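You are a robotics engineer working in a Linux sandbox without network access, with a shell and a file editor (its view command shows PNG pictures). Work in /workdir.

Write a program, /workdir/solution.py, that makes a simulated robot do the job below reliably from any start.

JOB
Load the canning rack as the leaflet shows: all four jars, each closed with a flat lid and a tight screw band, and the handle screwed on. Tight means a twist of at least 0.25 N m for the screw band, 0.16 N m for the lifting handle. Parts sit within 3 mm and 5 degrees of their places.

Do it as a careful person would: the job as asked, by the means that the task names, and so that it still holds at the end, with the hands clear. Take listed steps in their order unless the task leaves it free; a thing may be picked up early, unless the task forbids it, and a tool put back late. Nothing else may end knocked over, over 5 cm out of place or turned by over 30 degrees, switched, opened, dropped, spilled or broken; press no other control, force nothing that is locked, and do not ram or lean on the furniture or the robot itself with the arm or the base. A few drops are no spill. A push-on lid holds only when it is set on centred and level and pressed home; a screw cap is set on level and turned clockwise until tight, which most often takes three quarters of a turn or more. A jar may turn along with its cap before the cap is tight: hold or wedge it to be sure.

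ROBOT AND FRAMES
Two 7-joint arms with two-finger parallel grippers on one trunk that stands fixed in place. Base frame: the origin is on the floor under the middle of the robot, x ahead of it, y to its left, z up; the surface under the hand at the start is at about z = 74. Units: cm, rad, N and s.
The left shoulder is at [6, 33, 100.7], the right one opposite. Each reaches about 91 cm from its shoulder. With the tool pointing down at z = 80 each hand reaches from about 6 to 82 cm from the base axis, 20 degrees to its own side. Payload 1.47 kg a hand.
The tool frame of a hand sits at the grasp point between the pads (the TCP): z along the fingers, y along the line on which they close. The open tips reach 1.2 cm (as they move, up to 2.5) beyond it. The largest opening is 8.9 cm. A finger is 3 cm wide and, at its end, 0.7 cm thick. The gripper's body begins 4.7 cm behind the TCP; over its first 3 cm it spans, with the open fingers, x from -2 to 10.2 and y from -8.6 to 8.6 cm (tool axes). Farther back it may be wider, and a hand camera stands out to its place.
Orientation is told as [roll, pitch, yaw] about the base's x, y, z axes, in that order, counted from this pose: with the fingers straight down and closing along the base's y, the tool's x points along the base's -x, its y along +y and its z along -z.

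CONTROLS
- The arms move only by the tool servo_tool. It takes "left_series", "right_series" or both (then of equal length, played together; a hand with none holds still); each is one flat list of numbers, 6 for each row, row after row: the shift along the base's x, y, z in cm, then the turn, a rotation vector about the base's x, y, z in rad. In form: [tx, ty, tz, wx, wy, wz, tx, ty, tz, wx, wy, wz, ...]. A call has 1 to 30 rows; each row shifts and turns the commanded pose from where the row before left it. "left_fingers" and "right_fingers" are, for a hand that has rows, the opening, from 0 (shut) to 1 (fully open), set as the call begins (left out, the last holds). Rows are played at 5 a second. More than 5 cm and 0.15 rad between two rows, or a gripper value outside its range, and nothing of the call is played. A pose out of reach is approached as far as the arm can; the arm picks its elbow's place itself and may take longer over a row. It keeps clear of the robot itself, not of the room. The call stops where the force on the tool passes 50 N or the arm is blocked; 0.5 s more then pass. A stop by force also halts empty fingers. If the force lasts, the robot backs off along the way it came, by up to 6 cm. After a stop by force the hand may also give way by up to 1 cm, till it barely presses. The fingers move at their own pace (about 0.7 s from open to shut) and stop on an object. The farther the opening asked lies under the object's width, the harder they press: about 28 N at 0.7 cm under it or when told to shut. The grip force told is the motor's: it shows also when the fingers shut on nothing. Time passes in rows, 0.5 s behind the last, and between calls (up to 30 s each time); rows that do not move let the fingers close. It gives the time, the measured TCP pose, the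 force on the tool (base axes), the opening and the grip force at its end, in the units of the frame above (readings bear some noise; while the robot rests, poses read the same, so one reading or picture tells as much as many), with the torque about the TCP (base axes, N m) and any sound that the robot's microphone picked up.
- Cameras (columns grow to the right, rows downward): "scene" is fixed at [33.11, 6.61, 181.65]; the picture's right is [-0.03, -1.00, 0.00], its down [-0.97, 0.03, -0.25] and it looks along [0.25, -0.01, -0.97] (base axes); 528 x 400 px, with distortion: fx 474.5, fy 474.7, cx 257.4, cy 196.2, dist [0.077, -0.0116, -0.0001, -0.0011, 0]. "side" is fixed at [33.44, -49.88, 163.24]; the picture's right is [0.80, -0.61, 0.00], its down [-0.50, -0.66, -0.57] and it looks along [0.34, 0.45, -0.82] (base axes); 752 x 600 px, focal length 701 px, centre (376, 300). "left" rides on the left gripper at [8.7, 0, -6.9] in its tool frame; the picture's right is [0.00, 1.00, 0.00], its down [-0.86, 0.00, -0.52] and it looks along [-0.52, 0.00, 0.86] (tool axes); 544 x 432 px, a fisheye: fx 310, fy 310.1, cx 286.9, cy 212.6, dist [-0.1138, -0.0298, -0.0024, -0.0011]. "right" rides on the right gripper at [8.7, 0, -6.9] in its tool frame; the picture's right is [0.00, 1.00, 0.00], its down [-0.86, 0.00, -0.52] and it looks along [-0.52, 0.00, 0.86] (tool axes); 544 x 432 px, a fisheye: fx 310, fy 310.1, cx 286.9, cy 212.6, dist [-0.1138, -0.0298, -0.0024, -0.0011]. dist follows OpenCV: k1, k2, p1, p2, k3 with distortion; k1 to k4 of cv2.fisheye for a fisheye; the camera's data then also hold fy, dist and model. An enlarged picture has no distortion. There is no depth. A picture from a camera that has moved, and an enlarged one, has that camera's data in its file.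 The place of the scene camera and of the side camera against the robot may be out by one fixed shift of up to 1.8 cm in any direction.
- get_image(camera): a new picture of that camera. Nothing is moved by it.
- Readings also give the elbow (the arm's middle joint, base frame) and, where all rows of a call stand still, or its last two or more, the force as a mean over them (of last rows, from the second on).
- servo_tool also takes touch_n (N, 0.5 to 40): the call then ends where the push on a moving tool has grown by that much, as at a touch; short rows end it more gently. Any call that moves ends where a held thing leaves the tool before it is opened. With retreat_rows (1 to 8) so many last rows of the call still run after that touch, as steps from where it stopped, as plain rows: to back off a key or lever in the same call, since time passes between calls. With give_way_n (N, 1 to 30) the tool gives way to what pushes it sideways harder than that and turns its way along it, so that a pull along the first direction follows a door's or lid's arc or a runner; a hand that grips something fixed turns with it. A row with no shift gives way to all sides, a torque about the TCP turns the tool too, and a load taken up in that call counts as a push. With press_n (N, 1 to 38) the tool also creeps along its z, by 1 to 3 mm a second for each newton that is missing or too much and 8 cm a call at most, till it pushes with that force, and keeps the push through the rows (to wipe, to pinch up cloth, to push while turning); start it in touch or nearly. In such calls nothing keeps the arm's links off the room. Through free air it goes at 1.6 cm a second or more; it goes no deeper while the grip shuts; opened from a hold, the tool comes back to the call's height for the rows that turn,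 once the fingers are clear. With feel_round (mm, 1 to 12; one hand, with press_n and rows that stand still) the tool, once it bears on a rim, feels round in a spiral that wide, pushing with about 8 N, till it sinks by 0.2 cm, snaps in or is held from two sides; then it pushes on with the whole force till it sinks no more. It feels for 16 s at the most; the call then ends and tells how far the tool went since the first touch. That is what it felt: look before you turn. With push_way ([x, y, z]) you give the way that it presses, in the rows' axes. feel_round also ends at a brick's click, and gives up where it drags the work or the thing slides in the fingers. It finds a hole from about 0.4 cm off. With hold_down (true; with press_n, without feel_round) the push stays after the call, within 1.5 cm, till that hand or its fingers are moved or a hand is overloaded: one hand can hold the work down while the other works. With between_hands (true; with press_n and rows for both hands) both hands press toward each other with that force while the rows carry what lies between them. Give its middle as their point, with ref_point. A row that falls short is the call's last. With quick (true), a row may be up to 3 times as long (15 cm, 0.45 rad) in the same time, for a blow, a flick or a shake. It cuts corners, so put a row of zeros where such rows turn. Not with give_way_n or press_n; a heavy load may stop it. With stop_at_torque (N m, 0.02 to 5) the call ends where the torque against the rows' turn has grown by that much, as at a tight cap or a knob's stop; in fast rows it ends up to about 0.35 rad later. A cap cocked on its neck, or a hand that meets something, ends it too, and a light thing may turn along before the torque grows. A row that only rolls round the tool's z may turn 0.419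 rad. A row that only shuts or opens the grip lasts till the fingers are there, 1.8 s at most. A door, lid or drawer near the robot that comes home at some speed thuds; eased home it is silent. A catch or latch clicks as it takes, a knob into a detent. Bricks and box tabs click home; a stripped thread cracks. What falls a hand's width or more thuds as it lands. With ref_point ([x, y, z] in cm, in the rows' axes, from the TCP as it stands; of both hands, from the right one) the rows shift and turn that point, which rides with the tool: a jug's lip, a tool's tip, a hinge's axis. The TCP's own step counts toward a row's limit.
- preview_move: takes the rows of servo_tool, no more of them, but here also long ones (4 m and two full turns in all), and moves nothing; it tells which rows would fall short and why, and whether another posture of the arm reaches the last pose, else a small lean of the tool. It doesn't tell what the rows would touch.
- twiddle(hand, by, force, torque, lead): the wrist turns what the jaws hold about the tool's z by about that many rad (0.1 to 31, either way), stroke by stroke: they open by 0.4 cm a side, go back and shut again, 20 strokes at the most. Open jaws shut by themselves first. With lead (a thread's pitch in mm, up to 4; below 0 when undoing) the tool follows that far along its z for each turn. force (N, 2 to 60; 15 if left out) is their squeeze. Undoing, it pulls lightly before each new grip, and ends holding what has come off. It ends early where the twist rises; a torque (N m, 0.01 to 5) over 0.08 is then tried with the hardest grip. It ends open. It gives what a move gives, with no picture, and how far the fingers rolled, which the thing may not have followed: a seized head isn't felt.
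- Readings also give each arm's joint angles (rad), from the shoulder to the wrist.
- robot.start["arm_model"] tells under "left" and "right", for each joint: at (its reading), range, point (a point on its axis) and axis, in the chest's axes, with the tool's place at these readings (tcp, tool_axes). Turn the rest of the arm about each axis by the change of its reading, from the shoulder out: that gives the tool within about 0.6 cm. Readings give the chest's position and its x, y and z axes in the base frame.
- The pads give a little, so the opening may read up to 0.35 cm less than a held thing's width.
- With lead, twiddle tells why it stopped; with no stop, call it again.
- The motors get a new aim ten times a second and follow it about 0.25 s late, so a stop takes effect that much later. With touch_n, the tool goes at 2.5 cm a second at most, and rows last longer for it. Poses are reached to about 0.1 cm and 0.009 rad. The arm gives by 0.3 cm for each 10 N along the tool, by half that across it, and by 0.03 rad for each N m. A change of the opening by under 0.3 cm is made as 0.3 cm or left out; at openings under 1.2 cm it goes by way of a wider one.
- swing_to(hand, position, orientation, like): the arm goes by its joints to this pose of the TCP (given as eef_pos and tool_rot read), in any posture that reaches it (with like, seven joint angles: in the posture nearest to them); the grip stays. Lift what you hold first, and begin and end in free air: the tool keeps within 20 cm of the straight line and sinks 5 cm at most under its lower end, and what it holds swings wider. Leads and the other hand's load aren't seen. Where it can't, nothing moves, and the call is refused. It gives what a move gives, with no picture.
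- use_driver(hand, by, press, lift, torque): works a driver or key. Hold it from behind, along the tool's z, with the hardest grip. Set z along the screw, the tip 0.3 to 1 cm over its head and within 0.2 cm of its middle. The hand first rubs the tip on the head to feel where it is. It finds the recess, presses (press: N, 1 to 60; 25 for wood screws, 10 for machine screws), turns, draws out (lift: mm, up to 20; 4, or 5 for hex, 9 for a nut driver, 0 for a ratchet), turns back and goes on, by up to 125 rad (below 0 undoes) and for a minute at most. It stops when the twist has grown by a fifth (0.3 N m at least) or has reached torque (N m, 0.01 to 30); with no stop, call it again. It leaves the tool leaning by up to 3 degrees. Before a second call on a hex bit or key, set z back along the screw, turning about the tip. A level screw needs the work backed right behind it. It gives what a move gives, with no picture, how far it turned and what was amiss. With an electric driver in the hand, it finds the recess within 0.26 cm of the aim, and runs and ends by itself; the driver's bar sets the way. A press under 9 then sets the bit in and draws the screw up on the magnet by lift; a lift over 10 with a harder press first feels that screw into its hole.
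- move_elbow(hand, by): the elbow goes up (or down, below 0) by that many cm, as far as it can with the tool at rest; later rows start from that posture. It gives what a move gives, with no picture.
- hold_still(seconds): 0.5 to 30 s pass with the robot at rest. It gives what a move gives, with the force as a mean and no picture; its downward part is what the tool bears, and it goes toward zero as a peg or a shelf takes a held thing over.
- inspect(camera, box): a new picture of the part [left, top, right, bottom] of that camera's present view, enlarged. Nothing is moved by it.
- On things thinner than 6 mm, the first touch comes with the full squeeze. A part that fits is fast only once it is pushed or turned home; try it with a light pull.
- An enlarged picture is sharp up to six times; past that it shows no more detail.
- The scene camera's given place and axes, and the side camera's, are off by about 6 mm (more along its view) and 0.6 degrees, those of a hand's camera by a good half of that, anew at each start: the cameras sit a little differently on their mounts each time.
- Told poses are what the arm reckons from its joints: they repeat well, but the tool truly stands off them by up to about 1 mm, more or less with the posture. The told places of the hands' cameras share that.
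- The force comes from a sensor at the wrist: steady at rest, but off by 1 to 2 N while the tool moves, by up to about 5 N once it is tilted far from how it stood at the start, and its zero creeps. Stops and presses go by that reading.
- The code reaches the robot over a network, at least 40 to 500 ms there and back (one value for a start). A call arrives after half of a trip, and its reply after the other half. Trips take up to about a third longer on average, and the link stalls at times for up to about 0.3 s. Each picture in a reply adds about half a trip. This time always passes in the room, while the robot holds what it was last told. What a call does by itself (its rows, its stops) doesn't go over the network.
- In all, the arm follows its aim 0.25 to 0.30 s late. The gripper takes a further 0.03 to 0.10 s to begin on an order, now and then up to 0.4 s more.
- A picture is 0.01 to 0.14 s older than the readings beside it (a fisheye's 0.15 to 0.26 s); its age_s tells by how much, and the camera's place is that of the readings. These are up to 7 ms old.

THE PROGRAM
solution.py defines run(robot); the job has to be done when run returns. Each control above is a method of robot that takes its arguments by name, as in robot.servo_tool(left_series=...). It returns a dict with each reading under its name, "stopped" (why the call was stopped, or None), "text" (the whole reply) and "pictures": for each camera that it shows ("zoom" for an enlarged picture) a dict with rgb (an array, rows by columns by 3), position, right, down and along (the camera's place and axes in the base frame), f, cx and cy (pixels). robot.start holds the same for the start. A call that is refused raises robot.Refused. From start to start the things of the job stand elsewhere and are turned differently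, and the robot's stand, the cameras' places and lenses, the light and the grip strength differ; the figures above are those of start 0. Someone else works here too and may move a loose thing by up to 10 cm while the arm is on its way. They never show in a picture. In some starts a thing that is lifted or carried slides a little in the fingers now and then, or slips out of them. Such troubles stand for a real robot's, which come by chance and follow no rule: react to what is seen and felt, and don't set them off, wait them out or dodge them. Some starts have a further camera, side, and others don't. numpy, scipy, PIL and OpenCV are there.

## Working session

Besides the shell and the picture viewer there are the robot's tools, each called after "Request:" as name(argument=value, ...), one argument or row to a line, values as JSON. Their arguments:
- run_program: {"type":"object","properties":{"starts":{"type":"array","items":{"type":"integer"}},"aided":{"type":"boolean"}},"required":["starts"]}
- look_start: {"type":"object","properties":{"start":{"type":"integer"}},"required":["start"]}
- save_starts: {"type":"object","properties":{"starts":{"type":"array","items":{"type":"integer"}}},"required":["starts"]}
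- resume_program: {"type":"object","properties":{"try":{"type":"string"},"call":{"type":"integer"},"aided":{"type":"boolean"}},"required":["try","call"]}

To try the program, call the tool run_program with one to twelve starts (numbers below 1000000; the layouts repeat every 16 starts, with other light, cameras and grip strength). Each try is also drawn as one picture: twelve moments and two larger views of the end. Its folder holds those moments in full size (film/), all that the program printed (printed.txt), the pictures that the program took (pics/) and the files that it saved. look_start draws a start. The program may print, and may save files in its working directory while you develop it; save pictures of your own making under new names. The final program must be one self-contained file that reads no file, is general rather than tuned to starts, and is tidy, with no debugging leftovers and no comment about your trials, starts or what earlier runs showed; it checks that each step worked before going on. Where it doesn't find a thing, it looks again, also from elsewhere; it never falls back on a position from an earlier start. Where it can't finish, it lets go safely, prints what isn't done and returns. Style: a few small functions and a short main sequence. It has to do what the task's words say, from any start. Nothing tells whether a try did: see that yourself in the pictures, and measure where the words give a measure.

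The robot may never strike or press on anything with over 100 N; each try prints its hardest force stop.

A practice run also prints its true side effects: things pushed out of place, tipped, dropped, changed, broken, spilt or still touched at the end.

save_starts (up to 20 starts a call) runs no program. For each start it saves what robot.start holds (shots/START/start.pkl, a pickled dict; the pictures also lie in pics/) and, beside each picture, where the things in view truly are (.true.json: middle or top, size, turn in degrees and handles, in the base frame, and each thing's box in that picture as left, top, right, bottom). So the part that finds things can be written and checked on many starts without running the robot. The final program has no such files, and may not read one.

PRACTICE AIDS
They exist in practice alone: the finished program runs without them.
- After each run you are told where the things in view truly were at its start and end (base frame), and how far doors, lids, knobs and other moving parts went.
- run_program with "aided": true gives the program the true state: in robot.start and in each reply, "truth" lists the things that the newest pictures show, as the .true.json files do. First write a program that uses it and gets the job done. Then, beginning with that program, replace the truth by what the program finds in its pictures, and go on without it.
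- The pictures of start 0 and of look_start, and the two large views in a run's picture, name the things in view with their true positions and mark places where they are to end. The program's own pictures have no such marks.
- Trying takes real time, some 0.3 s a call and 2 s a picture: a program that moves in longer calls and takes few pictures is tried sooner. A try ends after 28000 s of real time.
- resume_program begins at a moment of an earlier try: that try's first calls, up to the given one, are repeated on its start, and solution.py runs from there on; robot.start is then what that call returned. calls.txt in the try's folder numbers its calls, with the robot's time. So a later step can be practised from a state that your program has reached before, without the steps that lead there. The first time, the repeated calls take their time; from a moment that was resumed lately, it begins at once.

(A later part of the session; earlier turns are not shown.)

```bash
cd /workdir; cat dev/motion.py
```

```text
# ---------------------------------------------------------------- one arm

class Hand:
    def __init__(self, robot, name):
        self.robot, self.name = robot, name
        self.side = 1 if name == "left" else -1
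        self.shoulder = np.add(robot.start["chest position"], robot.start["arm_model"][name]["point"][1])
        self.mount = np.zeros(6)
        self.parked = False
        self.read(robot.start)

    def read(self, reply):
        def reading(key):
            return np.array(reply[f"{self.name}_{key}"])
        self.p, self.R = reading("eef_pos"), Rot.from_euler("xyz", reading("tool_rot")).as_matrix() @ HOME
        self.gap, self.torque = float(reading("finger_gap")), reading("wrist_torque")
        self.roll = self.side * reading("joint angles")[6]
        self.stopped = reply["stopped"]

    def outward(self, p):
        return bearing(np.subtract(p[:2], self.shoulder[:2]))

    def reaches(self, p, R):
        """True if the wrist stays short of the stretched arm's length."""
        arm = p - 24.7 * R[:, 2] - self.shoulder
        along = arm @ R[:, 2]
        return np.hypot(along, np.linalg.norm(arm - along * R[:, 2]) - 7.6) < 64.2

    def play(self, rows, gap=None, **how):
        """Run rows; True if nothing stopped them."""
        if gap is not None:
            how[self.name + "_fingers"] = float(gap) / 8.9
        for first in range(0, len(rows), 30):
            how[self.name + "_series"] = np.ravel(rows[first:first + 30]).astype(float).tolist()
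            self.read(self.robot.servo_tool(**how))
            if self.stopped:
                break
        return not self.stopped

    def move(self, *poses, step=4.0, **how):
        rows, p, R = [], self.p, self.R
        for p1, R1 in poses:
            row = np.r_[p1 - p, Rot.from_matrix(R1 @ R.T).as_rotvec()]
            count = int(np.ceil(max(np.linalg.norm(row[:3]) / step, np.linalg.norm(row[3:]) / 0.14, 1e-6)))
            rows += [row / count] * count
            p, R = p1, R1
        return self.play(rows + [STILL], **how)

    def swing(self, p, R, roll=0.0):
        like = [-self.side * self.outward(p), 0.1, 0.0, 1.9, 0.0, 1.0, self.side * roll]
        self.read(self.robot.swing_to(hand=self.name, position=p.tolist(), like=[float(q) for q in like],
                                      orientation=Rot.from_matrix(R @ HOME).as_euler("xyz").tolist()))

    def lower(self, depth):
        """Go down gently; True at a touch."""
        return not self.play([[0, 0, -0.2, 0, 0, 0]] * int(np.ceil(max(depth, 0.2) / 0.2)), touch_n=3)

    def press(self, rows, force, **how):
        return self.play(rows, press_n=force, push_way=[0, 0, -1], **how)

    def holds(self, width):
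        return abs(self.gap - width) < 0.4

    def look(self):
        return corrected(self.robot.get_image(camera=self.name)["pictures"][self.name], self.mount)


# ---------------------------------------------------------------- the job

class Job:
    def __init__(self, robot):
        self.robot = robot
        self.hands = Hand(robot, "left"), Hand(robot, "right")
        self.floor = TRAVEL
        self.loose = {JAR: [], LID: [], BAND: [], HANDLE: []}
        self.fitted = {JAR: [], LID: [], BAND: [], HANDLE: []}
        self.rack = self.yaw = self.stand = None

    # ---- getting about

    def nearest_hand(self, p):
        return min(self.hands, key=lambda hand: apart(hand.shoulder, p))

    def place_of(self, part, cup):
        offset = 0 if part is HANDLE else 6.55 * way(self.yaw + np.pi / 4 + cup * np.pi / 2)
        return at(self.rack + offset, part.rest)

    def park(self, hand):
        if hand.parked:
            return
        if hand.p[2] < TABLE + 22:
            back = hand.p - 6 * way(hand.outward(hand.p)) * (apart(hand.p, hand.shoulder) > 50)
            hand.move((at(hand.p, max(hand.p[2], self.floor)), hand.R), (at(back, TABLE + 25), hand.R))
        hand.swing(np.array([42.0, 48.0 * hand.side, TABLE + 32]), attitude(0.3 * hand.side, LEAN))
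        hand.parked = True

    def make_room(self, hand):
        self.park(self.hands[hand is self.hands[0]])
        hand.parked = False

    def travel(self, hand, p, R, gap=None):
        """Take the empty hand to a pose, over everything on the table."""
        self.make_room(hand)
        if not hand.move((at(hand.p, max(hand.p[2], min(self.floor, p[2]))), hand.R), (p, R), gap=gap):
            raise Trouble(f"the {hand.name} hand's way was blocked")

    def view(self, hand, part, base, heading=None, lean=LEAN):
        """Look straight down on a part; returns where it is, or None."""
        heading = hand.outward(base) if heading is None else heading
        self.travel(hand, *view_pose(base, max(self.floor, base[2] + part.height + 5), heading, lean), part.wide)
        return self.find(hand.look(), part, base)

    def free_spot(self, start, giver, taker):
        """A clear place on the table that both hands reach with ease."""
        grid = np.mgrid[36:77:2.0, -44:45:2.0].reshape(2, -1).T

        def distance(p):
            return np.linalg.norm(grid - p[:2], axis=1)
        room = [distance(self.rack) - 11, line_distance(grid, *self.stand) - 1]
        room += [distance(p) - 1 for things in self.loose.values() for p in things if apart(p, start) > 1]
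        strain = [9 - np.min(room, axis=0), distance(taker.shoulder) - 74, distance(giver.shoulder) - 74, 52 - distance(giver.shoulder)]
        return at(grid[np.argmin(distance(start) + 30 * np.maximum(strain, 0).sum(axis=0))], TABLE)

    # ---- picking and placing upright parts

    def lean_for(self, hand, part, *bases):
        for lean in (LEAN, 0.55, 0.65, 0.8):
            poses = [grasp_pose(part, base, hand.outward(base), lean) for base in bases]
            if all(hand.reaches(p + rise * UP, R) for p, R in poses for rise in (0, 4)):
                return lean
        return None

    def heading_for(self, hand, part, base, lean):
        """The heading near outward that keeps the fingers off the neighbours."""
        others = [(p, kind.width / 2) for kind, things in self.loose.items() for p in things
                  if apart(p, base) > 2 and p[2] + kind.height > base[2] + part.bite]

        def merit(offset):
            p, R = grasp_pose(part, base, hand.outward(base) + offset, lean)
            fingers = [p + side * R[:, 1] * (part.wide / 2 + 0.6) for side in (1, -1)]
            room = min([apart(finger, q) - radius for finger in fingers for q, radius in others] + [3.0])
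            return room - 0.3 * abs(offset) - 9 * (not hand.reaches(p + 2 * UP, R))
        return hand.outward(base) + max(np.arange(-0.75, 0.8, 0.25), key=merit)

    def grip(self, hand, part, base, heading, lean=LEAN):
        """Come down on a part that was just viewed and close on it."""
        p, R = grasp_pose(part, base, heading, lean)
        hand.move((at(p, base[2] + part.height + 3.6), R))
        if hand.move((p, R), step=0.5, touch_n=8):
            hand.play([STILL], gap=part.shut)
            if hand.holds(part.width):
                return True
        self.let_go(hand, part)
        return False

    def let_go(self, hand, part):
        hand.play([STILL] * 3 + [[0, 0, 1.5, 0, 0, 0]] * 2, gap=part.width + 1.3)

    def pick(self, hand, part, base, lean):
        """Take a loose part; returns where its underside is in the tool frame, or None."""
        for _ in range(3):
            heading = self.heading_for(hand, part, base, lean)
            seen = self.view(hand, part, base, heading, lean)
            if seen is None:
                break
            shift, base[:] = apart(seen, base), seen
            if shift < 2.5:
                if self.grip(hand, part, base, heading, lean):
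                    return hand.R.T @ (base - hand.p) * [1, 0, 1]
                break
        return None

    def carry(self, hand, part, hold, goal, R):
        """Bring the held part's underside to the goal, as low as the things on the way allow."""
        start = hand.p + hand.R @ hold
        tall = [p for p in self.loose[JAR] if apart(p, start) > 2] + [self.place_of(JAR, cup) for cup in self.fitted[JAR]]
        blocked = any(line_distance(p, start, goal) < 7.5 for p in tall)
        z = max(JAR_TOP + 1.6 if blocked else TABLE + 3.7, goal[2], start[2] + 1)
        lift = hand.p + (z - start[2]) * UP
        hand.move((lift, hand.R), (at(goal, z) - R @ hold, R), (goal - R @ hold, R), step=3.0)
        return not hand.stopped and hand.holds(part.width)

    def relay(self, part, base, taker):
        """Set a part down where the taker can fetch it."""
        giver = self.nearest_hand(base)
        spot = self.free_spot(base, giver, taker)
        lean = self.lean_for(giver, part, base, spot) or 0.8
        hold = self.pick(giver, part, base, lean)
        if hold is None or not self.carry(giver, part, hold, spot + 1.5 * UP, attitude(giver.outward(spot), lean)):
            return False
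        giver.lower(2.2)
        self.let_go(giver, part)
        base[:] = spot
        return True

    def seat(self, hand, part, cup, hold, lean):
        """Line the held part up with its place by sight and lower it; returns that place, or None."""
        goal = self.place_of(part, cup)
        R = attitude(hand.outward(goal), lean)
        under = {LID: JAR, BAND: LID}.get(part)
        aside = at(R @ (hold - CAMERA), 0) if under else 0
        for _ in range(4):
            if not self.carry(hand, part, hold, at(goal, part.over) + aside, R):
                return None
            picture = hand.look()
            self.find_rack(picture)
            goal = self.place_of(part, cup)
            if under:
                goal = self.find(picture, under, self.place_of(under, cup))
            held = self.find_held(picture, part, hand.p + hand.R @ hold)
            if held is None or goal is None:
                return None
            hold = hand.R.T @ (held - hand.p)
            hand.move((at(goal, part.over) - R @ hold, R), step=2.0)
            hand.lower(part.over - part.rest + 0.5)
            high = (hand.p + hand.R @ hold)[2] - part.rest
            self.debug('high', high)
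            if high > 0.4 and part is BAND:
                hand.press([STILL] * 5, 6, feel_round=3)
                high = (hand.p + hand.R @ hold)[2] - part.rest
                self.debug('felt', high)
            if high < (0.8 if part is LID else 0.4):
                return at(goal, part.rest)
        return None

    def install(self, part, cup):
        """Put one part on its place in the rack."""
        for _ in range(7):
            if not self.loose[part]:
                self.search(part)
            goal = self.place_of(part, cup)
            base = min(self.loose[part], key=lambda p: apart(p, goal))
            able = [hand for hand in self.hands if self.lean_for(hand, part, base, goal)]
            self.debug(part.name, base, goal, [h.name for h in able])
            if not able:
                if not self.relay(part, base, self.nearest_hand(goal)):
                    self.loose[part] = []
                continue
            hand = min(able, key=lambda h: max(apart(h.shoulder, base), apart(h.shoulder, goal)))
            lean = self.lean_for(hand, part, base, goal)
            hold = self.pick(hand, part, base, lean)
            self.loose[part] = [p for p in self.loose[part] if p is not base]
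            if hold is not None:
                goal = self.seat(hand, part, cup, hold, lean)
                self.let_go(hand, part)
                seen = None if goal is None else self.view(hand, part, goal, lean=lean)
                self.debug('result', None if seen is None else seen - goal)
                if seen is not None and apart(seen, goal) < 0.3:
                    self.fitted[part].append(cup)
                    return
            self.loose[part] = []
        raise Trouble(f"a {part.name} could not be put in its place")

    # ---- screwing

    def regrip(self, hand, part, cup, offset):
        """Grip a part on its thread, turned back from outward by the offset; returns its axis."""
        base = self.place_of(part, cup)
        heading = hand.outward(base) + offset
        for _ in range(3):
            self.travel(hand, *view_pose(base, max(self.floor, base[2] + part.height + 5), heading), part.wide)
            picture = hand.look()
            self.find_rack(picture)
            seen = self.find(picture, part, self.place_of(part, cup))
            if seen is not None and self.grip(hand, part, at(seen, part.rest - 0.55), heading):
                return seen
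            base = self.place_of(part, cup)
        raise Trouble(f"the {part.name} could not be gripped on its thread")

    def stroke(self, hand, part, cup, limit):
        """One clockwise stroke, as long as the arm's reach allows; returns its angle and the torque's zero."""
        base = self.place_of(part, cup)
        half = next((half for half in (1.4, 1.2, 1.0, 0.8, 0.6) if all(
            hand.reaches(*grasp_pose(part, base + UP, hand.outward(base) + side * half)) for side in (1, -1))), 0.45)
        self.regrip(hand, part, cup, half)
        zero, before = hand.torque, hand.R
        count = int(np.ceil(2 * half / 0.14))
        hand.press([STILL] * 2 + [[0, 0, 0, 0, 0, -2 * half / count]] * count, 9, give_way_n=2, stop_at_torque=limit)
        angle = np.linalg.norm(Rot.from_matrix(hand.R @ before.T).as_rotvec())
        self.debug('stroke', half, angle, hand.torque - zero, bool(hand.stopped))
        return angle, zero

    def wedge(self, hand, cup, tilt):
        """Tip the jar by its band till it wedges in its cup and twist; returns the highest twist."""
        base = self.regrip(hand, BAND, cup, 0.25)
        zero = hand.torque
        across = way(hand.outward(base) + np.pi / 2)
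        toward = across if across @ (base - self.rack) > 0 else -across
        hinge, pivot = np.cross(UP, toward), at(base, PLATE + 1.0) + 2.65 * toward
        hand.press([STILL] * 3 + [np.r_[0, 0, 0, hinge * tilt / 7]] * 7, 9, ref_point=(pivot - hand.p).tolist())
        twists = []
        while len(twists) < 8 and max(twists, default=0) < 0.37 and not hand.stopped:
            more = 0.005 * hinge * (tilt < 0.33)
            tilt += 2 * np.linalg.norm(more)
            axis = turn(hinge, tilt) @ UP
            hand.press([np.r_[np.cross(more, hand.p - pivot), more - 0.035 * axis]] * 2 + [STILL] * 2, 9)
            twists.append((hand.torque - zero) @ axis)
        self.debug('wedge', np.array(twists), hand.p - base)
        hand.press([np.r_[0, 0, 0, -hinge * tilt / 6]] * 6 + [STILL] * 2, 5, ref_point=(pivot - hand.p).tolist())
        self.let_go(hand, BAND)
        return max(twists, default=0)

    def tighten_band(self, cup):
        hand = self.nearest_hand(self.place_of(BAND, cup))
        turned = 0
        while turned < 1.35 * 2 * np.pi:
            turned += max(self.stroke(hand, BAND, cup, 0.25)[0], 0.7)
            self.let_go(hand, BAND)
        if not any(self.wedge(hand, cup, 0.28) > 0.33 for _ in range(8)):
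            raise Trouble("a screw band did not get tight")

    def tighten_handle(self):
        hand = self.nearest_hand(self.rack)
        for _ in range(40):
            zero, twist = self.stroke(hand, HANDLE, 0, 0.15)[1], 0
            for _ in range(7 if hand.stopped else 0):
                hand.press([[0, 0, 0, 0, 0, -0.03]] * 2 + [STILL] * 2, 9)
                twist = (hand.torque - zero)[2]
                self.debug('twist', twist)
                if twist > 0.25:
                    break
            self.let_go(hand, HANDLE)
            if twist > 0.25:
                return
        raise Trouble("the handle did not get tight")

    # ---- the lying handle

    def rod_grips(self, hand, knob, foot):
        """Poses on the rod: first the one from which the handle can be stood up, then far-reaching ones."""
        heading, middle = bearing(knob - foot), (knob + foot) / 2
        grips = [(knob - 4.2 * way(heading), attitude(heading, -LEAN))]
        out = hand.outward(middle)
        along = heading if np.cos(heading - out) > 0 else heading + np.pi
        for lean in (0.0, 0.15, 0.3):
            grips.append((middle - 1.5 * way(along), turn(way(out - np.pi / 2), lean) @ attitude(along, 0)))
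        grips += [(middle - 1.5 * way(along), attitude(along, lean)) for lean in (0.5, 0.8)]
        poses = []
        for point, R in grips:
            drop = -2.45 * R[2, 2] + 1.5 * abs(R[2, 0]) + 2.2 * abs(R[2, 1])
            z = TABLE + 0.35 + drop
            poses.append((at(point, TABLE + 1.7) + R[:, 2] * (z - TABLE - 1.7) / R[2, 2], R))
        return poses

    def stand_handle(self):
        """Pick the lying handle up by its rod and stand it on its foot."""
        ends = None
        for _ in range(7):
            ends = ends or self.search_handle()
            hand = self.nearest_hand(ends[0])
            self.make_room(hand)
            grips = self.rod_grips(hand, *ends)
            kind = next((k for k, (p, R) in enumerate(grips) if hand.reaches(p, R) and hand.reaches(p + 5 * UP, R)), len(grips) - 1)
            p, R = grips[kind]
            self.debug('handle', ends, kind, hand.name)
            above = at(p - 3 * way(hand.outward(p)), TABLE + 17)
            hand.move((at(hand.p, max(hand.p[2], TABLE + 20)), hand.R))
            hand.swing(above + 5 * UP, R, (bearing(R[:, 0]) - hand.outward(p) + np.pi) % (2 * np.pi) - np.pi)
            hand.move((above - 3 * UP, R), gap=3.0)
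            before, ends = ends, self.find_handle(hand.look(), ends)
            if ends is None or max(apart(a, b) for a, b in zip(before, ends)) > 2.5:
                continue
            p, R = self.rod_grips(hand, *ends)[kind]
            hand.move((p + 4 * UP, R))
            if hand.move((p, R), step=0.5, touch_n=8):
                hand.play([STILL], gap=0)
            knob, foot = ends
            taker = self.nearest_hand(self.rack)
            if not hand.holds(1.0):
                ends = None
            elif kind:
                shift = (apart(knob, hand.shoulder) - 56) * -way(hand.outward(knob))
                hand.move((hand.p + 2.5 * UP, R), (hand.p + 2.5 * UP + shift, R), (hand.p + UP + shift, R), step=3.0)
                hand.lower(1.4)
                ends = (knob + shift, foot + shift) if hand.holds(1.0) else None
            else:
                spot = self.free_spot(knob, hand, taker)
                hold = hand.R.T @ (at(foot, TABLE + 1.9) - hand.p)
                out, upright = hand.outward(spot), attitude(hand.outward(spot), np.pi / 2 - LEAN + 0.03)
                half = attitude(hand.outward(hand.p) + hand.roll / 2, -LEAN)
                hand.move((at(hand.p, TABLE + 13), R), (at(hand.p, TABLE + 13), half), (at(spot, TABLE + 13), attitude(out, -LEAN)),
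                          (spot + 2.5 * UP - upright @ hold, upright), step=3.0)
                ends = None
                if hand.holds(1.0):
                    hand.lower(4.0)
                    hand.play([STILL], gap=5.5)
                    back = hand.p - 7 * way(out) + 2 * UP
                    hand.move((back, upright), (at(back, TABLE + 20), attitude(out, LEAN)), step=2.0)
                    self.floor = TABLE + 19
                    seen = self.view(hand, HANDLE, spot)
                    self.debug('stood', seen, spot)
                    if seen is not None:
                        self.loose[HANDLE] = [seen]
                        return
            hand.play([STILL] * 3 + [[0, 0, 3, 0, 0, 0]] * 2, gap=3.0)
        raise Trouble("the handle could not be stood up")

    def calibration_views(self, hand):
        out = hand.outward(self.rack)
        point = self.rack - max(apart(self.rack, hand.shoulder) - 68, 3) * way(out)
        pictures = []
        for offset in (-0.9, 0.0, 0.9):
            self.travel(hand, *view_pose(point + 4 * offset * way(out + np.pi / 2), TRAVEL + 1, out + offset), 8.9)
            pictures.append(hand.look())
        return pictures
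```

```bash
cd /workdir; cat dev/aid.py dev/truthjob.py dev/cam.py dev/mont.py; cat /tmp/d.py
```

```text
import pickle, time
np.set_printoptions(precision=2, suppress=True, linewidth=200)
class Spy:
    def __init__(s, robot):
        s.r = robot; s.start = dict(robot.start); s.Refused = robot.Refused; s.n = 0; s.log = []; s.state = dict(robot.start); s.hard = ''
        s.start.setdefault('arm_model', {h: {'point': [0, [6, y, 0]]} for h, y in (('left', 33), ('right', -33))})
    def __getattr__(s, name):
        def f(**k):
            r = getattr(s.r, name)(**k); s.n += 1; s.state.update(r)
            for line in r['text'].split('\n'):
                if any(x in line for x in ('reach', 'heard', 'sound', 'thud', 'click', 'crack', 'left the tool', 'blocked', 'passed', 'joint limit')) or (line.startswith('hardest') and line != s.hard):
                    print('   !!', s.n, name, line[:200])
                if line.startswith('hardest'): s.hard = line
            for p in r.get('pictures', {}).values():
                p['truth'] = r.get('truth'); p['n'] = s.n; p['cam'] = k.get('camera'); p['use'] = []
                p['state'] = {a: b for a, b in s.state.items() if a.startswith(('left', 'right'))}
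                q = dict(p); q['rgb'] = cv2.imencode('.png', p['rgb'])[1]; s.log.append(q)
            return r
        return f
    def save(s): pickle.dump(s.log, open('log.pkl', 'wb'))
def trues(T, name): return [t for t in T if t['name'] == name]
def base_of(t, part): return np.array(t['centre']) - UP * part.height / 2

def corrected(p, m): return p
class Aided(Job):
    def __init__(s, robot):
        s.spy = Spy(robot); super().__init__(s.spy)
    def debug(s, *a): print(s.spy.n, *a)
    def tag(s, picture, what, *a): picture['use'].append((what,) + a)
    def find(s, picture, part, guess):
        s.tag(picture, 'find', part.name, np.array(guess))
        c = [t for t in trues(picture['truth'], part.name) if apart(t['centre'], guess) < 12]
        if not c: return None
        t = min(c, key=lambda t: apart(t['centre'], guess))
        if t['tilt'] > 3: print('   tilted', t['centre'], t['tilt'])
        return base_of(t, part)
    def find_held(s, picture, part, guess):
        s.tag(picture, 'held', part.name, np.array(guess))
        t = min(trues(picture['truth'], part.name), key=lambda t: np.linalg.norm(base_of(t, part) - guess))
        if t['tilt'] > 2 or np.linalg.norm(base_of(t, part) - guess) > .3: print('   slid', base_of(t, part) - guess, t['tilt'])
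        return base_of(t, part)
    def find_rack(s, picture):
        s.tag(picture, 'rack')
        t = trues(picture['truth'], 'canning rack')[0]; s.rack = at(t['centre'], PLATE); s.yaw = np.radians(t['yaw'])
    def scene(s):
        for h in s.hands: s.park(h)
        p = s.spy.get_image(camera='scene')['pictures']['scene']; s.tag(p, 'survey'); return p
    def search(s, part):
        T = s.scene()['truth']
        s.loose[part] = [base_of(t, part) for t in trues(T, part.name) if all(apart(t['centre'], s.place_of(part, c)) > 1 for c in s.fitted[part])]
        print('search', [(t['centre'], t['tilt']) for t in trues(T, part.name)])
    def ends(s, T):
        t = trues(T, 'lifting handle')
        if not t: return None
        t = t[0]; c = np.array(t['centre']); d = s.hdir
        if np.cos(np.radians(t['yaw']) - bearing(d)) > .9: d = way(np.radians(t['yaw']))
        return c + 5.15 * d, c - 6.65 * d
    def search_handle(s): return s.ends(s.scene()['truth'])
    def find_handle(s, picture, ends): s.tag(picture, 'handle', ends); return s.ends(picture['truth'])
    def survey(s):
        p = s.scene(); T = p['truth']; s.find_rack(p)
        for part in (JAR, LID, BAND): s.loose[part] = [base_of(t, part) for t in trues(T, part.name)]
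        a, b = min(s.loose[LID], key=lambda p: p[1]), max(s.loose[LID], key=lambda p: p[1]); s.stand = a + (a - b) / 6, b + (b - a) / 6
        s.hdir = way(np.radians(trues(T, 'lifting handle')[0]['yaw']))
        for h in s.hands[::-1]:
            s.travel(h, np.array([50., 20 * h.side, TABLE + 32]), attitude(0, .55), 8.9); s.tag(h.look(), 'survey')
            for p in s.calibration_views(h): s.tag(p, 'calib')

def run(robot):
    job = Aided(robot)
    try:
        job.survey()
        order = sorted(range(4), key=lambda i: -apart(job.place_of(JAR, i), np.mean(job.loose[JAR], 0)))
        for i in order: job.install(JAR, i)
        for i in order: job.install(LID, i)
        for i in order:
            job.install(BAND, i); job.tighten_band(i)
        job.stand_handle(); job.install(HANDLE, 0); job.tighten_handle()
        job.scene()
        print('DONE', job.spy.n)
    except Exception as e:
        import traceback; print('FAILED', traceback.format_exc()[-600:])
    finally:
        job.spy.save()
import numpy as np, cv2
def axes(p): return np.array([p['right'],p['down'],p['along']],float)
def proj(p,X):
    Q=(np.asarray(X,float)-p['position'])@axes(p).T
    x,y,z=Q[...,0],Q[...,1],Q[...,2]
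    m=p.get('model')
    if m=='fisheye':
        r=np.hypot(x,y)+1e-12; t=np.arctan2(r,z); k=p['dist']; t2=t*t
        s=t*(1+t2*(k[0]+t2*(k[1]+t2*(k[2]+t2*k[3]))))/r; u,v=x*s,y*s
    else:
        u,v=x/z,y/z
        if m:
            k=p['dist']; r2=u*u+v*v; s=1+r2*(k[0]+r2*(k[1]+r2*k[4]))
            u,v=u*s+2*k[2]*u*v+k[3]*(r2+2*u*u), v*s+k[2]*(r2+2*v*v)+2*k[3]*u*v
    return np.stack([p['f']*u+p['cx'],p.get('fy',p['f'])*v+p['cy']],-1)
def ortho(p,c,half,res,yaw=0):
    g=np.arange(-half,half+1e-9,res); a,b=np.meshgrid(g,-g)
    X=np.stack([c[0]+a*np.cos(yaw)-b*np.sin(yaw),c[1]+a*np.sin(yaw)+b*np.cos(yaw),np.full_like(a,c[2])],-1)
    uv=proj(p,X).astype(np.float32)
    return cv2.remap(p['rgb'],uv[...,0],uv[...,1],cv2.INTER_CUBIC)
import sys, cv2, numpy as np, glob
out,cols=sys.argv[1],int(sys.argv[2]); fs=sys.argv[3:]
sc=1.0
if fs[0].startswith('x'): sc=float(fs[0][1:]); fs=fs[1:]
W,H=int(544*sc),int(432*sc)
ims=[]
for f in fs:
    im=cv2.imread(f); k=min(W/im.shape[1],H/im.shape[0]); im=cv2.resize(im,None,fx=k,fy=k,interpolation=cv2.INTER_AREA if k<1 else cv2.INTER_CUBIC)
    c=np.zeros((H,W,3),np.uint8); c[:im.shape[0],:im.shape[1]]=im[:H,:W]
    cv2.putText(c,f.split('/')[-1][:-4],(3,14),0,.45,(0,255,255),1); ims.append(c)
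while len(ims)%cols: ims.append(np.zeros_like(ims[0]))
cv2.imwrite(out,np.vstack([np.hstack(ims[i:i+cols]) for i in range(0,len(ims),cols)]))
import sys; sys.path.insert(0,'dev')
from cam import *; import pickle
from scipy.spatial.transform import Rotation as Rot
from scipy.optimize import least_squares
from scipy.ndimage import maximum_filter
np.set_printoptions(precision=4,suppress=True,linewidth=200)
L=pickle.load(open('runs/005_start0/views.pkl','rb'))
C=np.array([69.5,8.1,74.4]); yaw=np.radians(105); res=.04
def rz(a): return Rot.from_rotvec([0,0,a]).as_matrix()
obs=[]
for v in L:
    p=v['pic']; o=ortho(p,C,11,res,yaw); g=np.log(o.mean(2).astype(np.float32)+10)
    k=np.zeros((25,25),np.float32); yy,xx=np.mgrid[-12:13,-12:13]; k[:]=-cv2.GaussianBlur((np.hypot(xx,yy)<5.7).astype(np.float32),(0,0),1.2)
    s=cv2.matchTemplate(g,k,cv2.TM_CCOEFF_NORMED); s=np.pad(s,12)
    ys,xs=np.nonzero((s==maximum_filter(s,15))&(s>.88))
    P=[]
    for y,x in zip(ys,xs):
        dx=.5*(s[y,x-1]-s[y,x+1])/(s[y,x-1]-2*s[y,x]+s[y,x+1]); dy=.5*(s[y-1,x]-s[y+1,x])/(s[y-1,x]-2*s[y,x]+s[y+1,x])
        P.append([(x+dx)*res-11,11-(y+dy)*res,0])
    P=np.array(P); ij=np.round(P[:,:2]/1.28)
    obs.append((p,ij,proj(p,C+P@rz(yaw).T))); print(len(P),p['rgb'].shape)
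def corr(p,e):
    A=axes(p); q=dict(p); q['position']=p['position']+e[:3]@A; B=Rot.from_rotvec(e[3:6]).as_matrix().T@A
    q['right'],q['down'],q['along']=B; return q
def f(x,obs):
    return np.concatenate([(proj(corr(p,x[:6]),x[6:9]+np.c_[ij*x[10],0*ij[:,0]]@rz(x[9]).T)-uv).ravel() for p,ij,uv in obs])
for ob in (obs,):
    r=least_squares(f,np.r_[np.zeros(6),C,yaw,1.28],loss='soft_l1',f_scale=.3,args=(ob,)); print(r.x,np.degrees(r.x[9]),np.sqrt(np.mean(r.fun**2)))
    for o in ob:
        e=f(r.x,[o]).reshape(-1,2); print('  ',e.mean(0),e.std(0))
pickle.dump(r.x,open('/tmp/cal0.pkl','wb'))
# per view pnp
for o in obs:
    g=lambda e: f(np.r_[e,r.x[6:]],[o]); rr=least_squares(g,r.x[:6],loss='soft_l1',f_scale=.3); print(rr.x,np.median(np.abs(rr.fun)))
```

```bash
cd /workdir; for s in 1 4 6 10; do echo "== $s"; grep -E '!!|slid|tilted|FAILED|DONE|search' runs/022_start$s/printed.txt | cut -c1-220 | head -40; done; ls runs/022_start1 runs/022_start1/pics | head -30; ls -la runs/022_start1
```

```text
== 1
DONE 513
== 4
DONE 457
== 6
DONE 482
== 10
DONE 465
runs/022_start1:
calls.txt
film
film.png
log.pkl
pics
printed.txt
solution.py

runs/022_start1/pics:
000_left.json
000_left.png
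000_right.json
000_right.png
000_scene.json
000_scene.png
000_side.json
000_side.png
004_scene.json
004_scene.png
006_right.json
006_right.png
009_right.json
009_right.png
011_right.json
011_right.png
014_right.json
014_right.png
019_left.json
019_left.png
total 30988
drwxr-xr-x  4 agent agent     4096 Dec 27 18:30 .
drwxr-xr-x 29 agent agent     4096 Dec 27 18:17 ..
-rw-r--r--  1 agent agent    11547 Jan  1  1970 calls.txt
drwxr-xr-x  2 agent agent     4096 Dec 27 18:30 film
-rw-r--r--  1 agent agent  1181128 Jan  1  1970 film.png
-rw-r--r--  1 agent agent 30474343 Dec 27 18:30 log.pkl
drwxr-xr-x  2 agent agent    12288 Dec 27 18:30 pics
-rw-r--r--  1 agent agent     3971 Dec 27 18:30 printed.txt
-rw-r--r--  1 agent agent    27656 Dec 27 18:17 solution.py
```

```bash
cd /workdir; cat runs/022_start1/printed.txt; cat > /tmp/l.py <<'E'
import pickle, numpy as np
np.set_printoptions(precision=1,suppress=True,linewidth=200)
L=pickle.load(open('runs/022_start1/log.pkl','rb'))
for i,p in enumerate(L): print(i,p['n'],p['cam'],[u[:2] if u[0] in('find','held') else u[0] for u in p['use']], np.array(p['position']), p.get('age_s'))
print(L[1].keys()); print(L[0]['truth'])
E
python /tmp/l.py | cut -c1-1500
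```

```text
21 canning jar [60.3 12.9 74. ] [67.94 -9.97 74.9 ] ['left', 'right']
32 high -0.009940872816869728
35 result [ 0.06 -0.03  0.  ]
35 canning jar [81.  12.5 74. ] [77.07 -8.36 74.9 ] ['left']
46 high 0.027600407737267574
49 result [-0.07 -0.04  0.  ]
49 canning jar [60.9 25.  74. ] [66.33 -0.84 74.9 ] ['left', 'right']
58 high 0.009815136912351363
61 result [ 0.07 -0.06  0.  ]
61 canning jar [72.8 34.1 74. ] [75.46  0.77 74.9 ] ['left']
70 high -0.009712305812968225
73 result [0.04 0.03 0.  ]
73 flat lid [50.8 -4.4 76. ] [67.94 -9.97 81.3 ] ['left', 'right']
84 high 0.539999999999992
87 result [ 0.  -0.1  0. ]
87 flat lid [ 50.  -12.3  76. ] [77.07 -8.36 81.3 ] ['left', 'right']
96 high 0.5891467185254555
99 result [0. 0. 0.]
99 flat lid [51.5  3.6 76. ] [66.33 -0.84 81.3 ] ['left', 'right']
108 high 0.5096269041848274
111 result [-0.1  0.   0. ]
111 flat lid [ 49.3 -20.3  76. ] [75.46  0.77 81.3 ] ['left', 'right']
122 high 0.47015686106666976
125 result [0. 0. 0.]
125 screw band [ 61.6 -25.6  74. ] [67.94 -9.97 81.  ] ['left', 'right']
136 high 0.25864865184205144
139 result [0.  0.1 0. ]
145 stroke 1.4 2.791562967037153 [0.03 0.1  0.09] False
152 stroke 1.4 2.7979588849503068 [0.09 0.18 0.09] False
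159 stroke 1.4 2.7944508490265587 [0.14 0.16 0.11] False
166 stroke 1.4 2.7921237747041676 [-0.05  0.22  0.08] False
181 wedge [ 0.03 -0.   -0.03  0.05  0.19  0.32  0.18  0.19] [ 0.95 -2.03  3.11]
197 wedge [-0.07  0.    0.27  0.12  0.12  0.21  0.21  0.3 ] [ 0.9  -1.9   2.96]
213 wedge [-0.03  0.01  0.11  0.3   0.14  0.27  0.35  0.33] [ 0.94 -1.82  2.91]
215 screw band [ 76.2 -25.4  74. ] [77.23 -8.56 81.  ] ['right']
224 high -0.0300967093771618
227 result [ 0.1 -0.1  0. ]
233 stroke 1.0 1.991007168105496 [-0.03  0.1   0.06] False
240 stroke 1.0 1.9945627622547724 [0.02 0.   0.04] False
247 stroke 1.0 1.998745300068049 [-0.01  0.06  0.07] False
254 stroke 1.0 1.9989202272708442 [-0.15  0.16  0.07] False
261 stroke 1.0 1.9929856786630724 [-0.04  0.19  0.08] False
276 wedge [0.07 0.08 0.14 0.24 0.21 0.33 0.17 0.03] [ 1.07 -2.41  3.23]
278 screw band [ 60.9 -36.5  74. ] [66.47 -1.24 81.  ] ['right']
287 high 0.010004399982619816
290 result [0. 0. 0.]
296 stroke 1.4 2.79177383996034 [-0.04  0.1   0.07] False
303 stroke 1.4 2.7921449265672464 [-0.01  0.06  0.04] False
310 stroke 1.4 2.7972898440863503 [-0.04  0.09  0.12] False
317 stroke 1.4 2.7898826101818246 [-0.03  0.15  0.08] False
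329 wedge [0.07 0.09 0.22 0.26 0.42] [-0.79  2.05  2.83]
331 screw band [ 78.9 -38.1  74. ] [76.72  0.09 81.  ] ['right']
340 high -0.02079779910869206
343 result [0.1 0.  0. ]
351 stroke 0.8 1.5923218527804166 [0.04 0.05 0.04] False
358 stroke 0.8 1.6003084507595273 [0.01 0.04 0.07] False
365 stroke 0.8 1.594209728991507 [-0.07  0.01  0.02] False
372 stroke 0.8 1.5943423176092117 [-0.06  0.02  0.05] False
379 stroke 0.8 1.5952542242105507 [-0.05  0.15  0.06] False
386 stroke 0.8 1.5890743632789026 [0.   0.07 0.05] False
401 wedge [0.23 0.3  0.27 0.18 0.31 0.35 0.3  0.15] [1.11 1.85 2.9 ]
406 handle (array([ 66.85, -37.48,  75.7 ]), array([ 60.09, -47.15,  75.7 ])) 0 right
419 stood [ 66.1  -38.3   74.05] [ 66. -38.  74.]
419 lifting handle [ 66.1  -38.3   74.05] [72.6  -5.   75.35] ['right']
428 high -0.05884626709618601
431 result [ 0.1  0.  -0. ]
437 stroke 1.2 2.3957987272332906 [0.17 0.13 0.03] False
444 stroke 1.2 2.396372169281723 [0.09 0.15 0.03] False
451 stroke 1.2 2.3922406939158316 [0.2  0.15 0.06] False
458 stroke 1.2 2.3938619980076883 [0.23 0.14 0.06] False
465 stroke 1.2 2.386166970938627 [0.19 0.1  0.05] False
472 stroke 1.2 2.397599751049363 [0.16 0.18 0.05] False
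479 stroke 1.2 2.3962900593058523 [-0.02  0.21  0.08] False
486 stroke 1.2 2.3911453736018697 [0.15 0.15 0.05] False
493 stroke 1.2 2.3915733682756164 [-0.06  0.16  0.  ] False
500 stroke 1.2 2.3941713111869607 [-0.15  0.29  0.08] False
507 stroke 1.2 0.930509790712115 [ 0.03 -0.06 -0.2 ] True
508 twist 0.21000000000000002
509 twist 0.28
DONE 513
0 3 scene ['survey', 'rack'] [ 45.4   5.  181.1] 0.031
1 5 right ['survey'] [ 53.7 -20.  116.6] 0.206
2 7 right ['calib'] [69.7 -9.3 98.6] 0.221
3 9 right ['calib'] [68.5 -6.1 98.7] 0.206
4 11 right ['calib'] [67.  -2.8 98.6] 0.214
5 15 left ['survey'] [ 53.7  19.8 116.4] 0.215
6 17 left ['calib'] [63.2 -3.8 98.4] 0.202
7 19 left ['calib'] [64.9 -1.  98.4] 0.213
8 21 left ['calib'] [66.6  2.3 98.5] 0.198
9 25 right [('find', 'canning jar')] [60.1 12.8 97.5] 0.223
10 30 right ['rack', ('held', 'canning jar')] [72.3 -8.3 93.3] 0.216
11 35 right [('find', 'canning jar')] [ 68.  -10.1  97.6] 0.203
12 39 left [('find', 'canning jar')] [81.  12.5 97.8] 0.212
13 44 left ['rack', ('held', 'canning jar')] [ 80.  -10.2  93.7] 0.215
14 49 left [('find', 'canning jar')] [77.  -8.4 98. ] 0.218
15 51 left [('find', 'canning jar')] [60.8 24.9 97.5] 0.195
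16 56 left ['rack', ('held', 'canning jar')] [70.3 -3.2 93.3] 0.201
17 61 left [('find', 'canning jar')] [66.2 -0.8 97.5] 0.204
18 63 left [('find', 'canning jar')] [72.7 34.  97.5] 0.218
19 68 left ['rack', ('held', 'canning jar')] [79.7 -1.3 93.2] 0.197
20 73 left [('find', 'canning jar')] [75.3  0.7 97.5] 0.217
21 77 right [('find', 'flat lid')] [50.7 -4.6 97.6] 0.196
22 82 right ['rack', ('find', 'canning jar'), ('held', 'flat lid')] [ 67.8 -10.   95.3] 0.213
23 87 right [('find', 'flat lid')] [ 67.9 -10.   97.5] 0.195
24 89 right [('find', 'flat lid')] [ 49.9 -12.5  97.7] 0.204
25 94 right ['rack', ('find', 'canning jar'), ('held', 'flat lid')] [76.9 -8.4 95.3] 0.209
26 99 right [('find', 'flat lid')] [76.9 -8.5 97.6] 0.196
27 101 right [('find', 'flat lid')] [51.4  3.6 97.6] 0.217
28 106 right ['rack', ('find', 'canning jar'), ('held', 'flat lid')] [66.3 -0.9 95.3] 0.224
29 111 right [('find', 'flat lid')] [66.3 -0.8 97.6] 0.217
30 115 left [('find', 'flat lid')] [ 49.2 -20.4  97.3] 0.206
31 120 left ['rack', ('find', 'canning jar'), ('held', 'flat lid')] [75.3  0.7 95.2] 0.204
32 125 left [('find', 'flat lid')] [75.4  0.8 97.5] 0.193
33 129 right [('find', 'screw band')] [ 61.5 -25.7  97.6] 0.22
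34 134 right ['rack', ('find', 'flat lid'), ('held', 'screw band')] [ 67.9 -10.   96. ] 0.227
35 139 right [('find', 'screw band')] [ 68.  -10.2  97.6] 0.202
36 141 right ['rack', ('find', 'screw band')] [ 67.8 -10.   97.6] 0.209
37 148 right ['rack', ('find', 'screw band')] [67.9 -9.9 97.6] 0.227
38 155 right ['rack', ('find', 'screw band')] [ 68.  -10.   97.6] 0.226
39 162 right ['rack', ('find', 'screw band')] [ 67.8 -10.1  97.5] 0.223
40 169 right ['rack', ('find', 'screw band')] [ 68.  -10.   97.6] 0.228
41 185 right ['rack', ('find', 'screw band')] [ 67.9 -10.   97.7] 0.226
42 201 right ['rack', ('find', 'screw band')] [ 68.1 -10.3  97.6] 0.214
43 217 right [('find', 'screw band')] [ 76.2 -25.4  97.5] 0.226
44 222 right ['rack', ('find', 'flat lid'), ('held', 'screw band')] [77.  -8.7 96. ] 0.201
45 227 right [('find', 'screw band')] [77.  -8.5 97.6] 0.225
46 229 right ['rack', ('find', 'screw band')] [77.2 -8.6 97.6] 0.21
47 236 right ['rack', ('find', 'screw band')] [77.2 -8.6 97.7] 0.207
48 243 right ['rack', ('find', 'screw band')] [77.1 -8.7 97.6] 0.195
49 250 right ['rack', ('find', 'screw band')] [77.2 -8.6 97.6] 0.21
50 257 right ['rack', ('find', 'screw band')] [77.3 -8.6 97.6] 0.218
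51 264 right ['rack', ('find', 'screw band')] [77.2 -8.4 97.7] 0.211
52 280 right [('find', 'screw band')] [ 60.9 -36.4  97.5] 0.224
53 285 right ['rack', ('find', 'flat lid'), ('held', 'screw band')] [66.4 -1.2 96. ] 0.197
54 290 right [('find', 'screw band')] [67.3 -0.9 97.6] 0.225
55 292 right ['rack', ('find', 'screw band')] [67.4 -0.9 97.6] 0.212
56 299 right ['rack', ('find', 'screw band')] [67.5 -0.9 97.6] 0.196
57 306 right ['rack', ('find', 'screw band')] [67.5 -0.9 97.7] 0.195
58 313 right ['rack', ('find', 'screw band')] [67.5 -1.  97.6] 0.203
59 320 right ['rack', ('find', 'screw band')] [67.3 -1.  97.7] 0.2
60 333 right [('find', 'screw band')] [ 78.8 -38.1  97.6] 0.201
61 338 right ['rack', ('find', 'flat lid'), ('held', 'screw band')] [76.8  0.1 96. ] 0.196
62 343 right [('find', 'screw band')] [76.6  0.1 97.6] 0.197
63 347 left ['rack', ('find', 'screw band')] [76.6  0.1 97.4] 0.198
64 354 left ['rack', ('find', 'screw band')] [76.5  0.1 97.5] 0.219
65 361 left ['rack', ('find', 'screw band')] [76.6  0.1 97.5] 0.218
66 368 left ['rack', ('find', 'screw band')] [76.6  0.  97.5] 0.205
67 375 left ['rack', ('find', 'screw band')] [76.6  0.  97.5] 0.225
68 382 left ['rack', ('find', 'screw band')] [76.6  0.1 97.5] 0.216
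69 389 left ['rack', ('find', 'screw band')] [76.8  0.1 97.5] 0.201
70 406 scene ['survey'] [ 45.4   5.  181.1] 0.03
71 410 right ['handle'] [ 68.  -31.1  90.6] 0.212
72 419 right [('find', 'lifting handle')] [ 65.9 -38.1 103.1] 0.227
73 421 right [('find', 'lifting handle')] [ 66.  -38.3 103.1] 0.214
74 426 right ['rack', ('held', 'lifting handle')] [ 76.8  -3.3 100.9] 0.227
75 431 right [('find', 'lifting handle')] [ 72.5  -4.7 103.8] 0.225
76 433 right ['rack', ('find', 'lifting handle')] [ 72.6  -4.6 103.7] 0.216
77 440 right ['rack', ('find', 'lifting handle')] [ 72.7  -4.7 103.9] 0.195
78 447 right ['rack', ('find', 'lifting handle')] [ 72.7  -4.5 103.9] 0.211
79 454 right ['rack', ('find', 'lifting handle')] [ 72.9  -4.7 103.8] 0.212
80 461 right ['rack', ('find', 'lifting handle')] [ 72.9  -4.4 103.8] 0.225
81 468 right ['rack', ('find', 'lifting handle')] [ 72.9  -4.5 103.8] 0.214
82 475 right ['rack', ('find', 'lifting handle')] [ 73.   -4.5 103.8] 0.216
83 482 right ['rack', ('find', 'lifting handle')] [ 73.   -4.5 103.8] 0.209
84 489 right ['rack', ('find', 'lifting handle')] [ 73.1  -4.6 103.9] 0.222
85 496 right ['rack', ('find', 'lifting handle')] [ 73.   -4.6 103.9] 0.21
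86 503 right ['rack', ('find', 'lifting handle')] [ 73.1  -4.6 103.8] 0.208
87 513 scene ['survey'] [ 45.4   5.  181.1] 0.035
dict_keys(['position', 'right', 'down', 'along', 'f', 'cx', 'cy', 'fy', 'dist', 'model', 'age_s', 'rgb', 'truth', 'n', 'cam', 'use', 'state'])
[{'name': 'canning rack', 'centre': [71.7, -4.6, 75.4], 'size': [20.4, 20.4, 2.9], 'yaw': 100.0, 'tilt': 0, 'foot_top_z': [74.0, 76.9]}, {'name': 'canning jar', 'centre': [60.3, 12.9, 77.3], 'size': [5.6, 5.6, 6.6], 'yaw': -52.0, 'tilt': 0, 'foot_top_z': [74.0, 80.6]}, {'name': 'flat lid', 'centre': [51.5, 3.6, 76.2], 'size': [4.5, 4.5, 0.4], 'yaw': -95.0, 'tilt': 0, 'foot_top_z': [76.0, 76.4]}, {'name': 'canning jar', 'centre': [72.8, 34.1, 77.3], 'size': [5.6, 5.6, 6.6], 'yaw': -32.0, 'tilt': 0, 'foot_top_z': [74.0, 80.6]}, {'name': 'flat lid', 'centre': [50.8, -4.4, 76.2], 'size': [4.5, 4.5, 0.4], 'yaw': -95.0, 'tilt': 0, 'foot_top_z': [76.0, 76.4]}, {'name': 'canning jar', 'centre': [60.9, 25.0, 77.3], 'size': [5.6, 5.6, 6.6], 'yaw': 80.0, 'tilt': 0, 'foot_top_z': [74.0, 80.6]}, {'name': 'flat lid', 'centre': [50.0, -12.3, 76.2], 'size': [4.5, 4.5, 0.4], 'yaw': -95.0, 'tilt': 0, 'foot_top_z': [76.0, 76.4]}, {'name': 'canning jar', 'centre': [81.0, 12.5, 77.3], 'size': [5.6, 5.6, 6.6], 'yaw': 159.0, 'tilt': 0, 'foot_top_z': [74.0, 80.6]}, {'name': 'flat lid', 'centre': [49.3, -20.3, 76.2], 'size': [4.5, 4.5, 0.4], 'yaw': -95.0, 'tilt': 0, 'foot_top_z': [76.0, 76.4]}, {'name': 'screw band', 'centre': [61.6, -25.6, 74.7], 'size': [5.4, 5.4, 1.4], 'yaw': 8.0, 'tilt': 0, 'foot_top_z': [74.0, 75.4]}, {'name': 'screw band', 'centre': [60.9, -36.5, 74.7], 'size': [5.4, 5.4, 1.4], 'yaw': -91.0, 'tilt': 0, 'foot_top_z': [74.0, 75.4]}, {'name': 'screw band', 'centre': [76.2, -25.4, 
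```

```bash
cd /workdir; cat > dev/show.py <<'E'
import sys, pickle, cv2, numpy as np
run, cols, sc = sys.argv[1], int(sys.argv[2]), float(sys.argv[3]); idx=[int(a) for a in sys.argv[4:]]
L=pickle.load(open(f'runs/{run}/log.pkl','rb'))
W,H=int(544*sc),int(432*sc); ims=[]
for i in idx:
    im=cv2.imdecode(L[i]['rgb'],1)[...,::-1]; k=min(W/im.shape[1],H/im.shape[0]); im=cv2.resize(im,None,fx=k,fy=k,interpolation=cv2.INTER_AREA if k<1 else cv2.INTER_CUBIC)
    c=np.zeros((H,W,3),np.uint8); c[:im.shape[0],:im.shape[1]]=im[:H,:W]; cv2.putText(c,str(i),(3,14),0,.5,(0,255,255),1); ims.append(c)
while len(ims)%cols: ims.append(np.zeros_like(ims[0]))
cv2.imwrite('v/a.png',np.vstack([np.hstack(ims[i:i+cols]) for i in range(0,len(ims),cols)]))
E
python dev/show.py 022_start1 3 1 0 1 5 2 9 10 11 21 22
```

```text
(no output)
```

View /workdir/v/a.png

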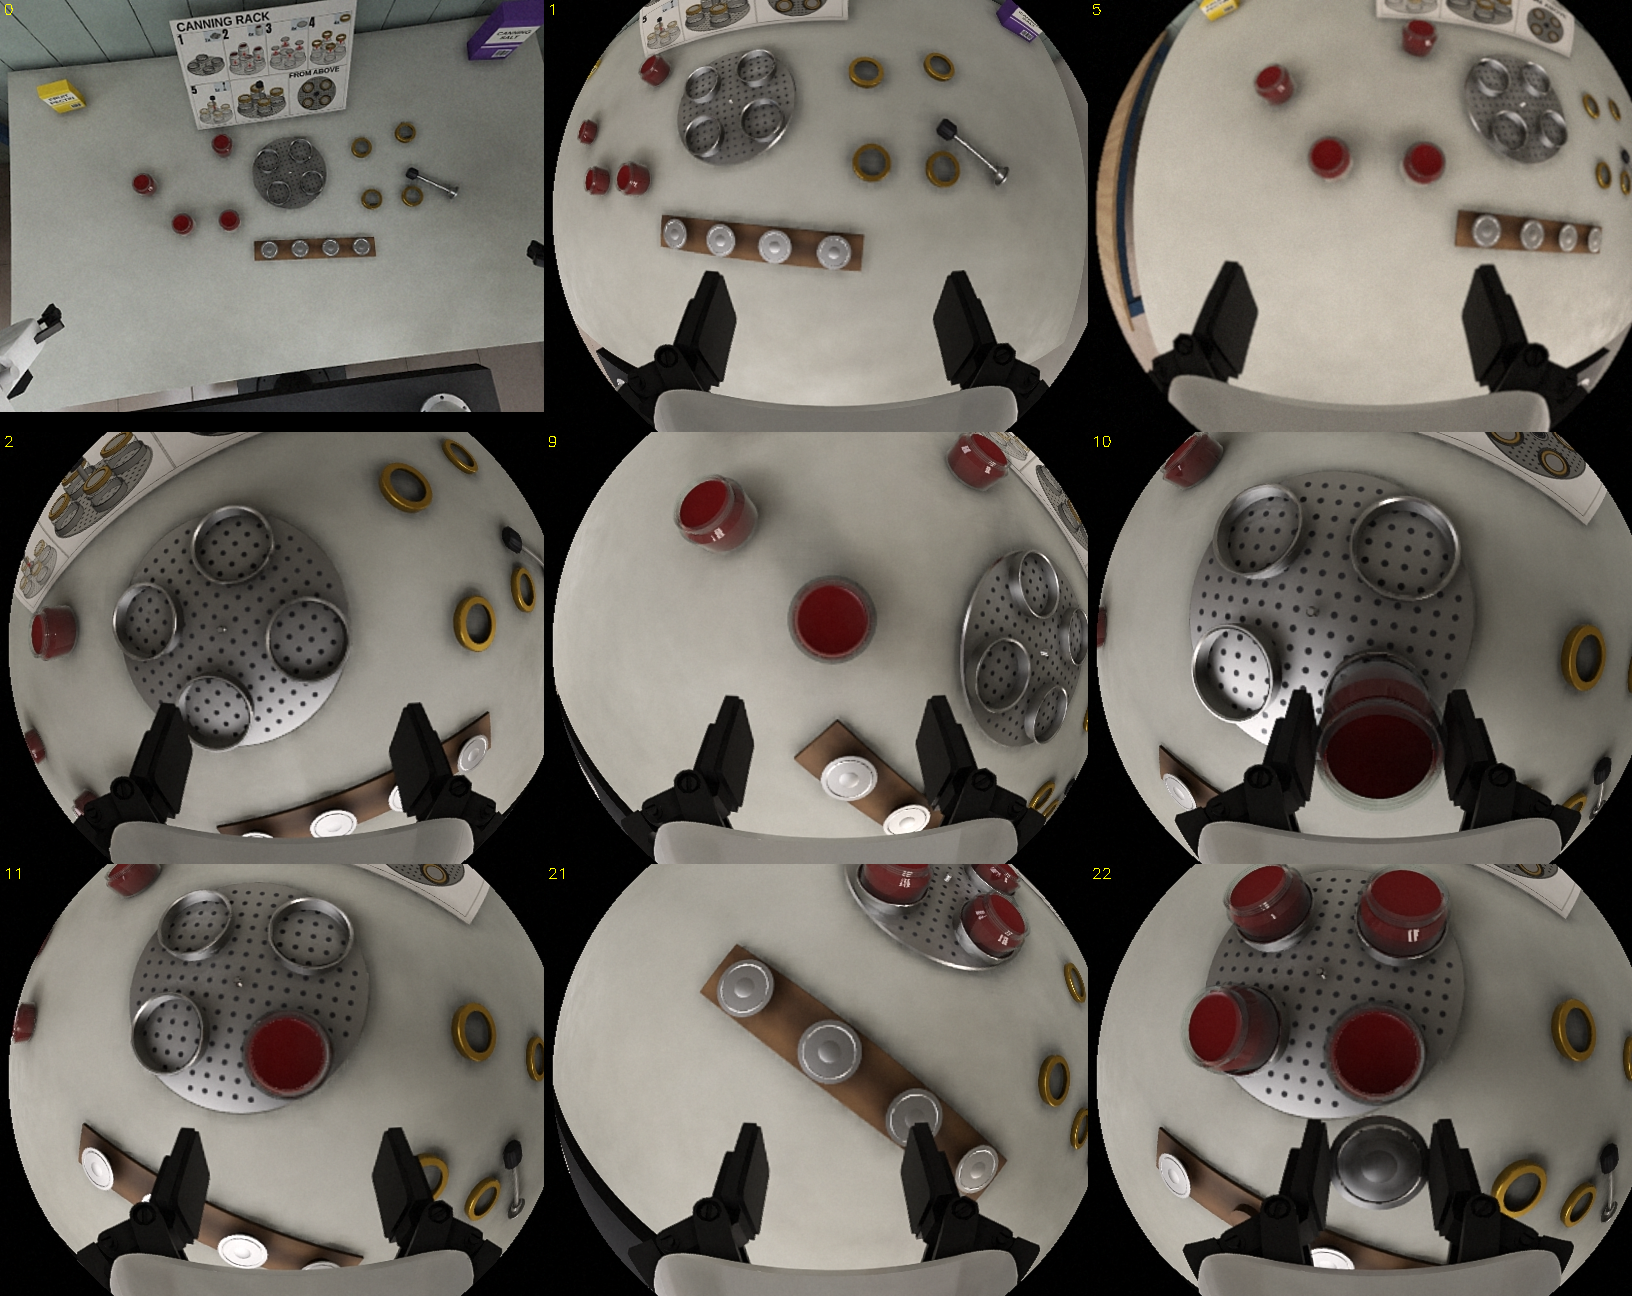

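```bash
cd /workdir; python dev/show.py 022_start1 3 1 23 33 34 35 61 71 73 74 76
```

```text
(no output)
```

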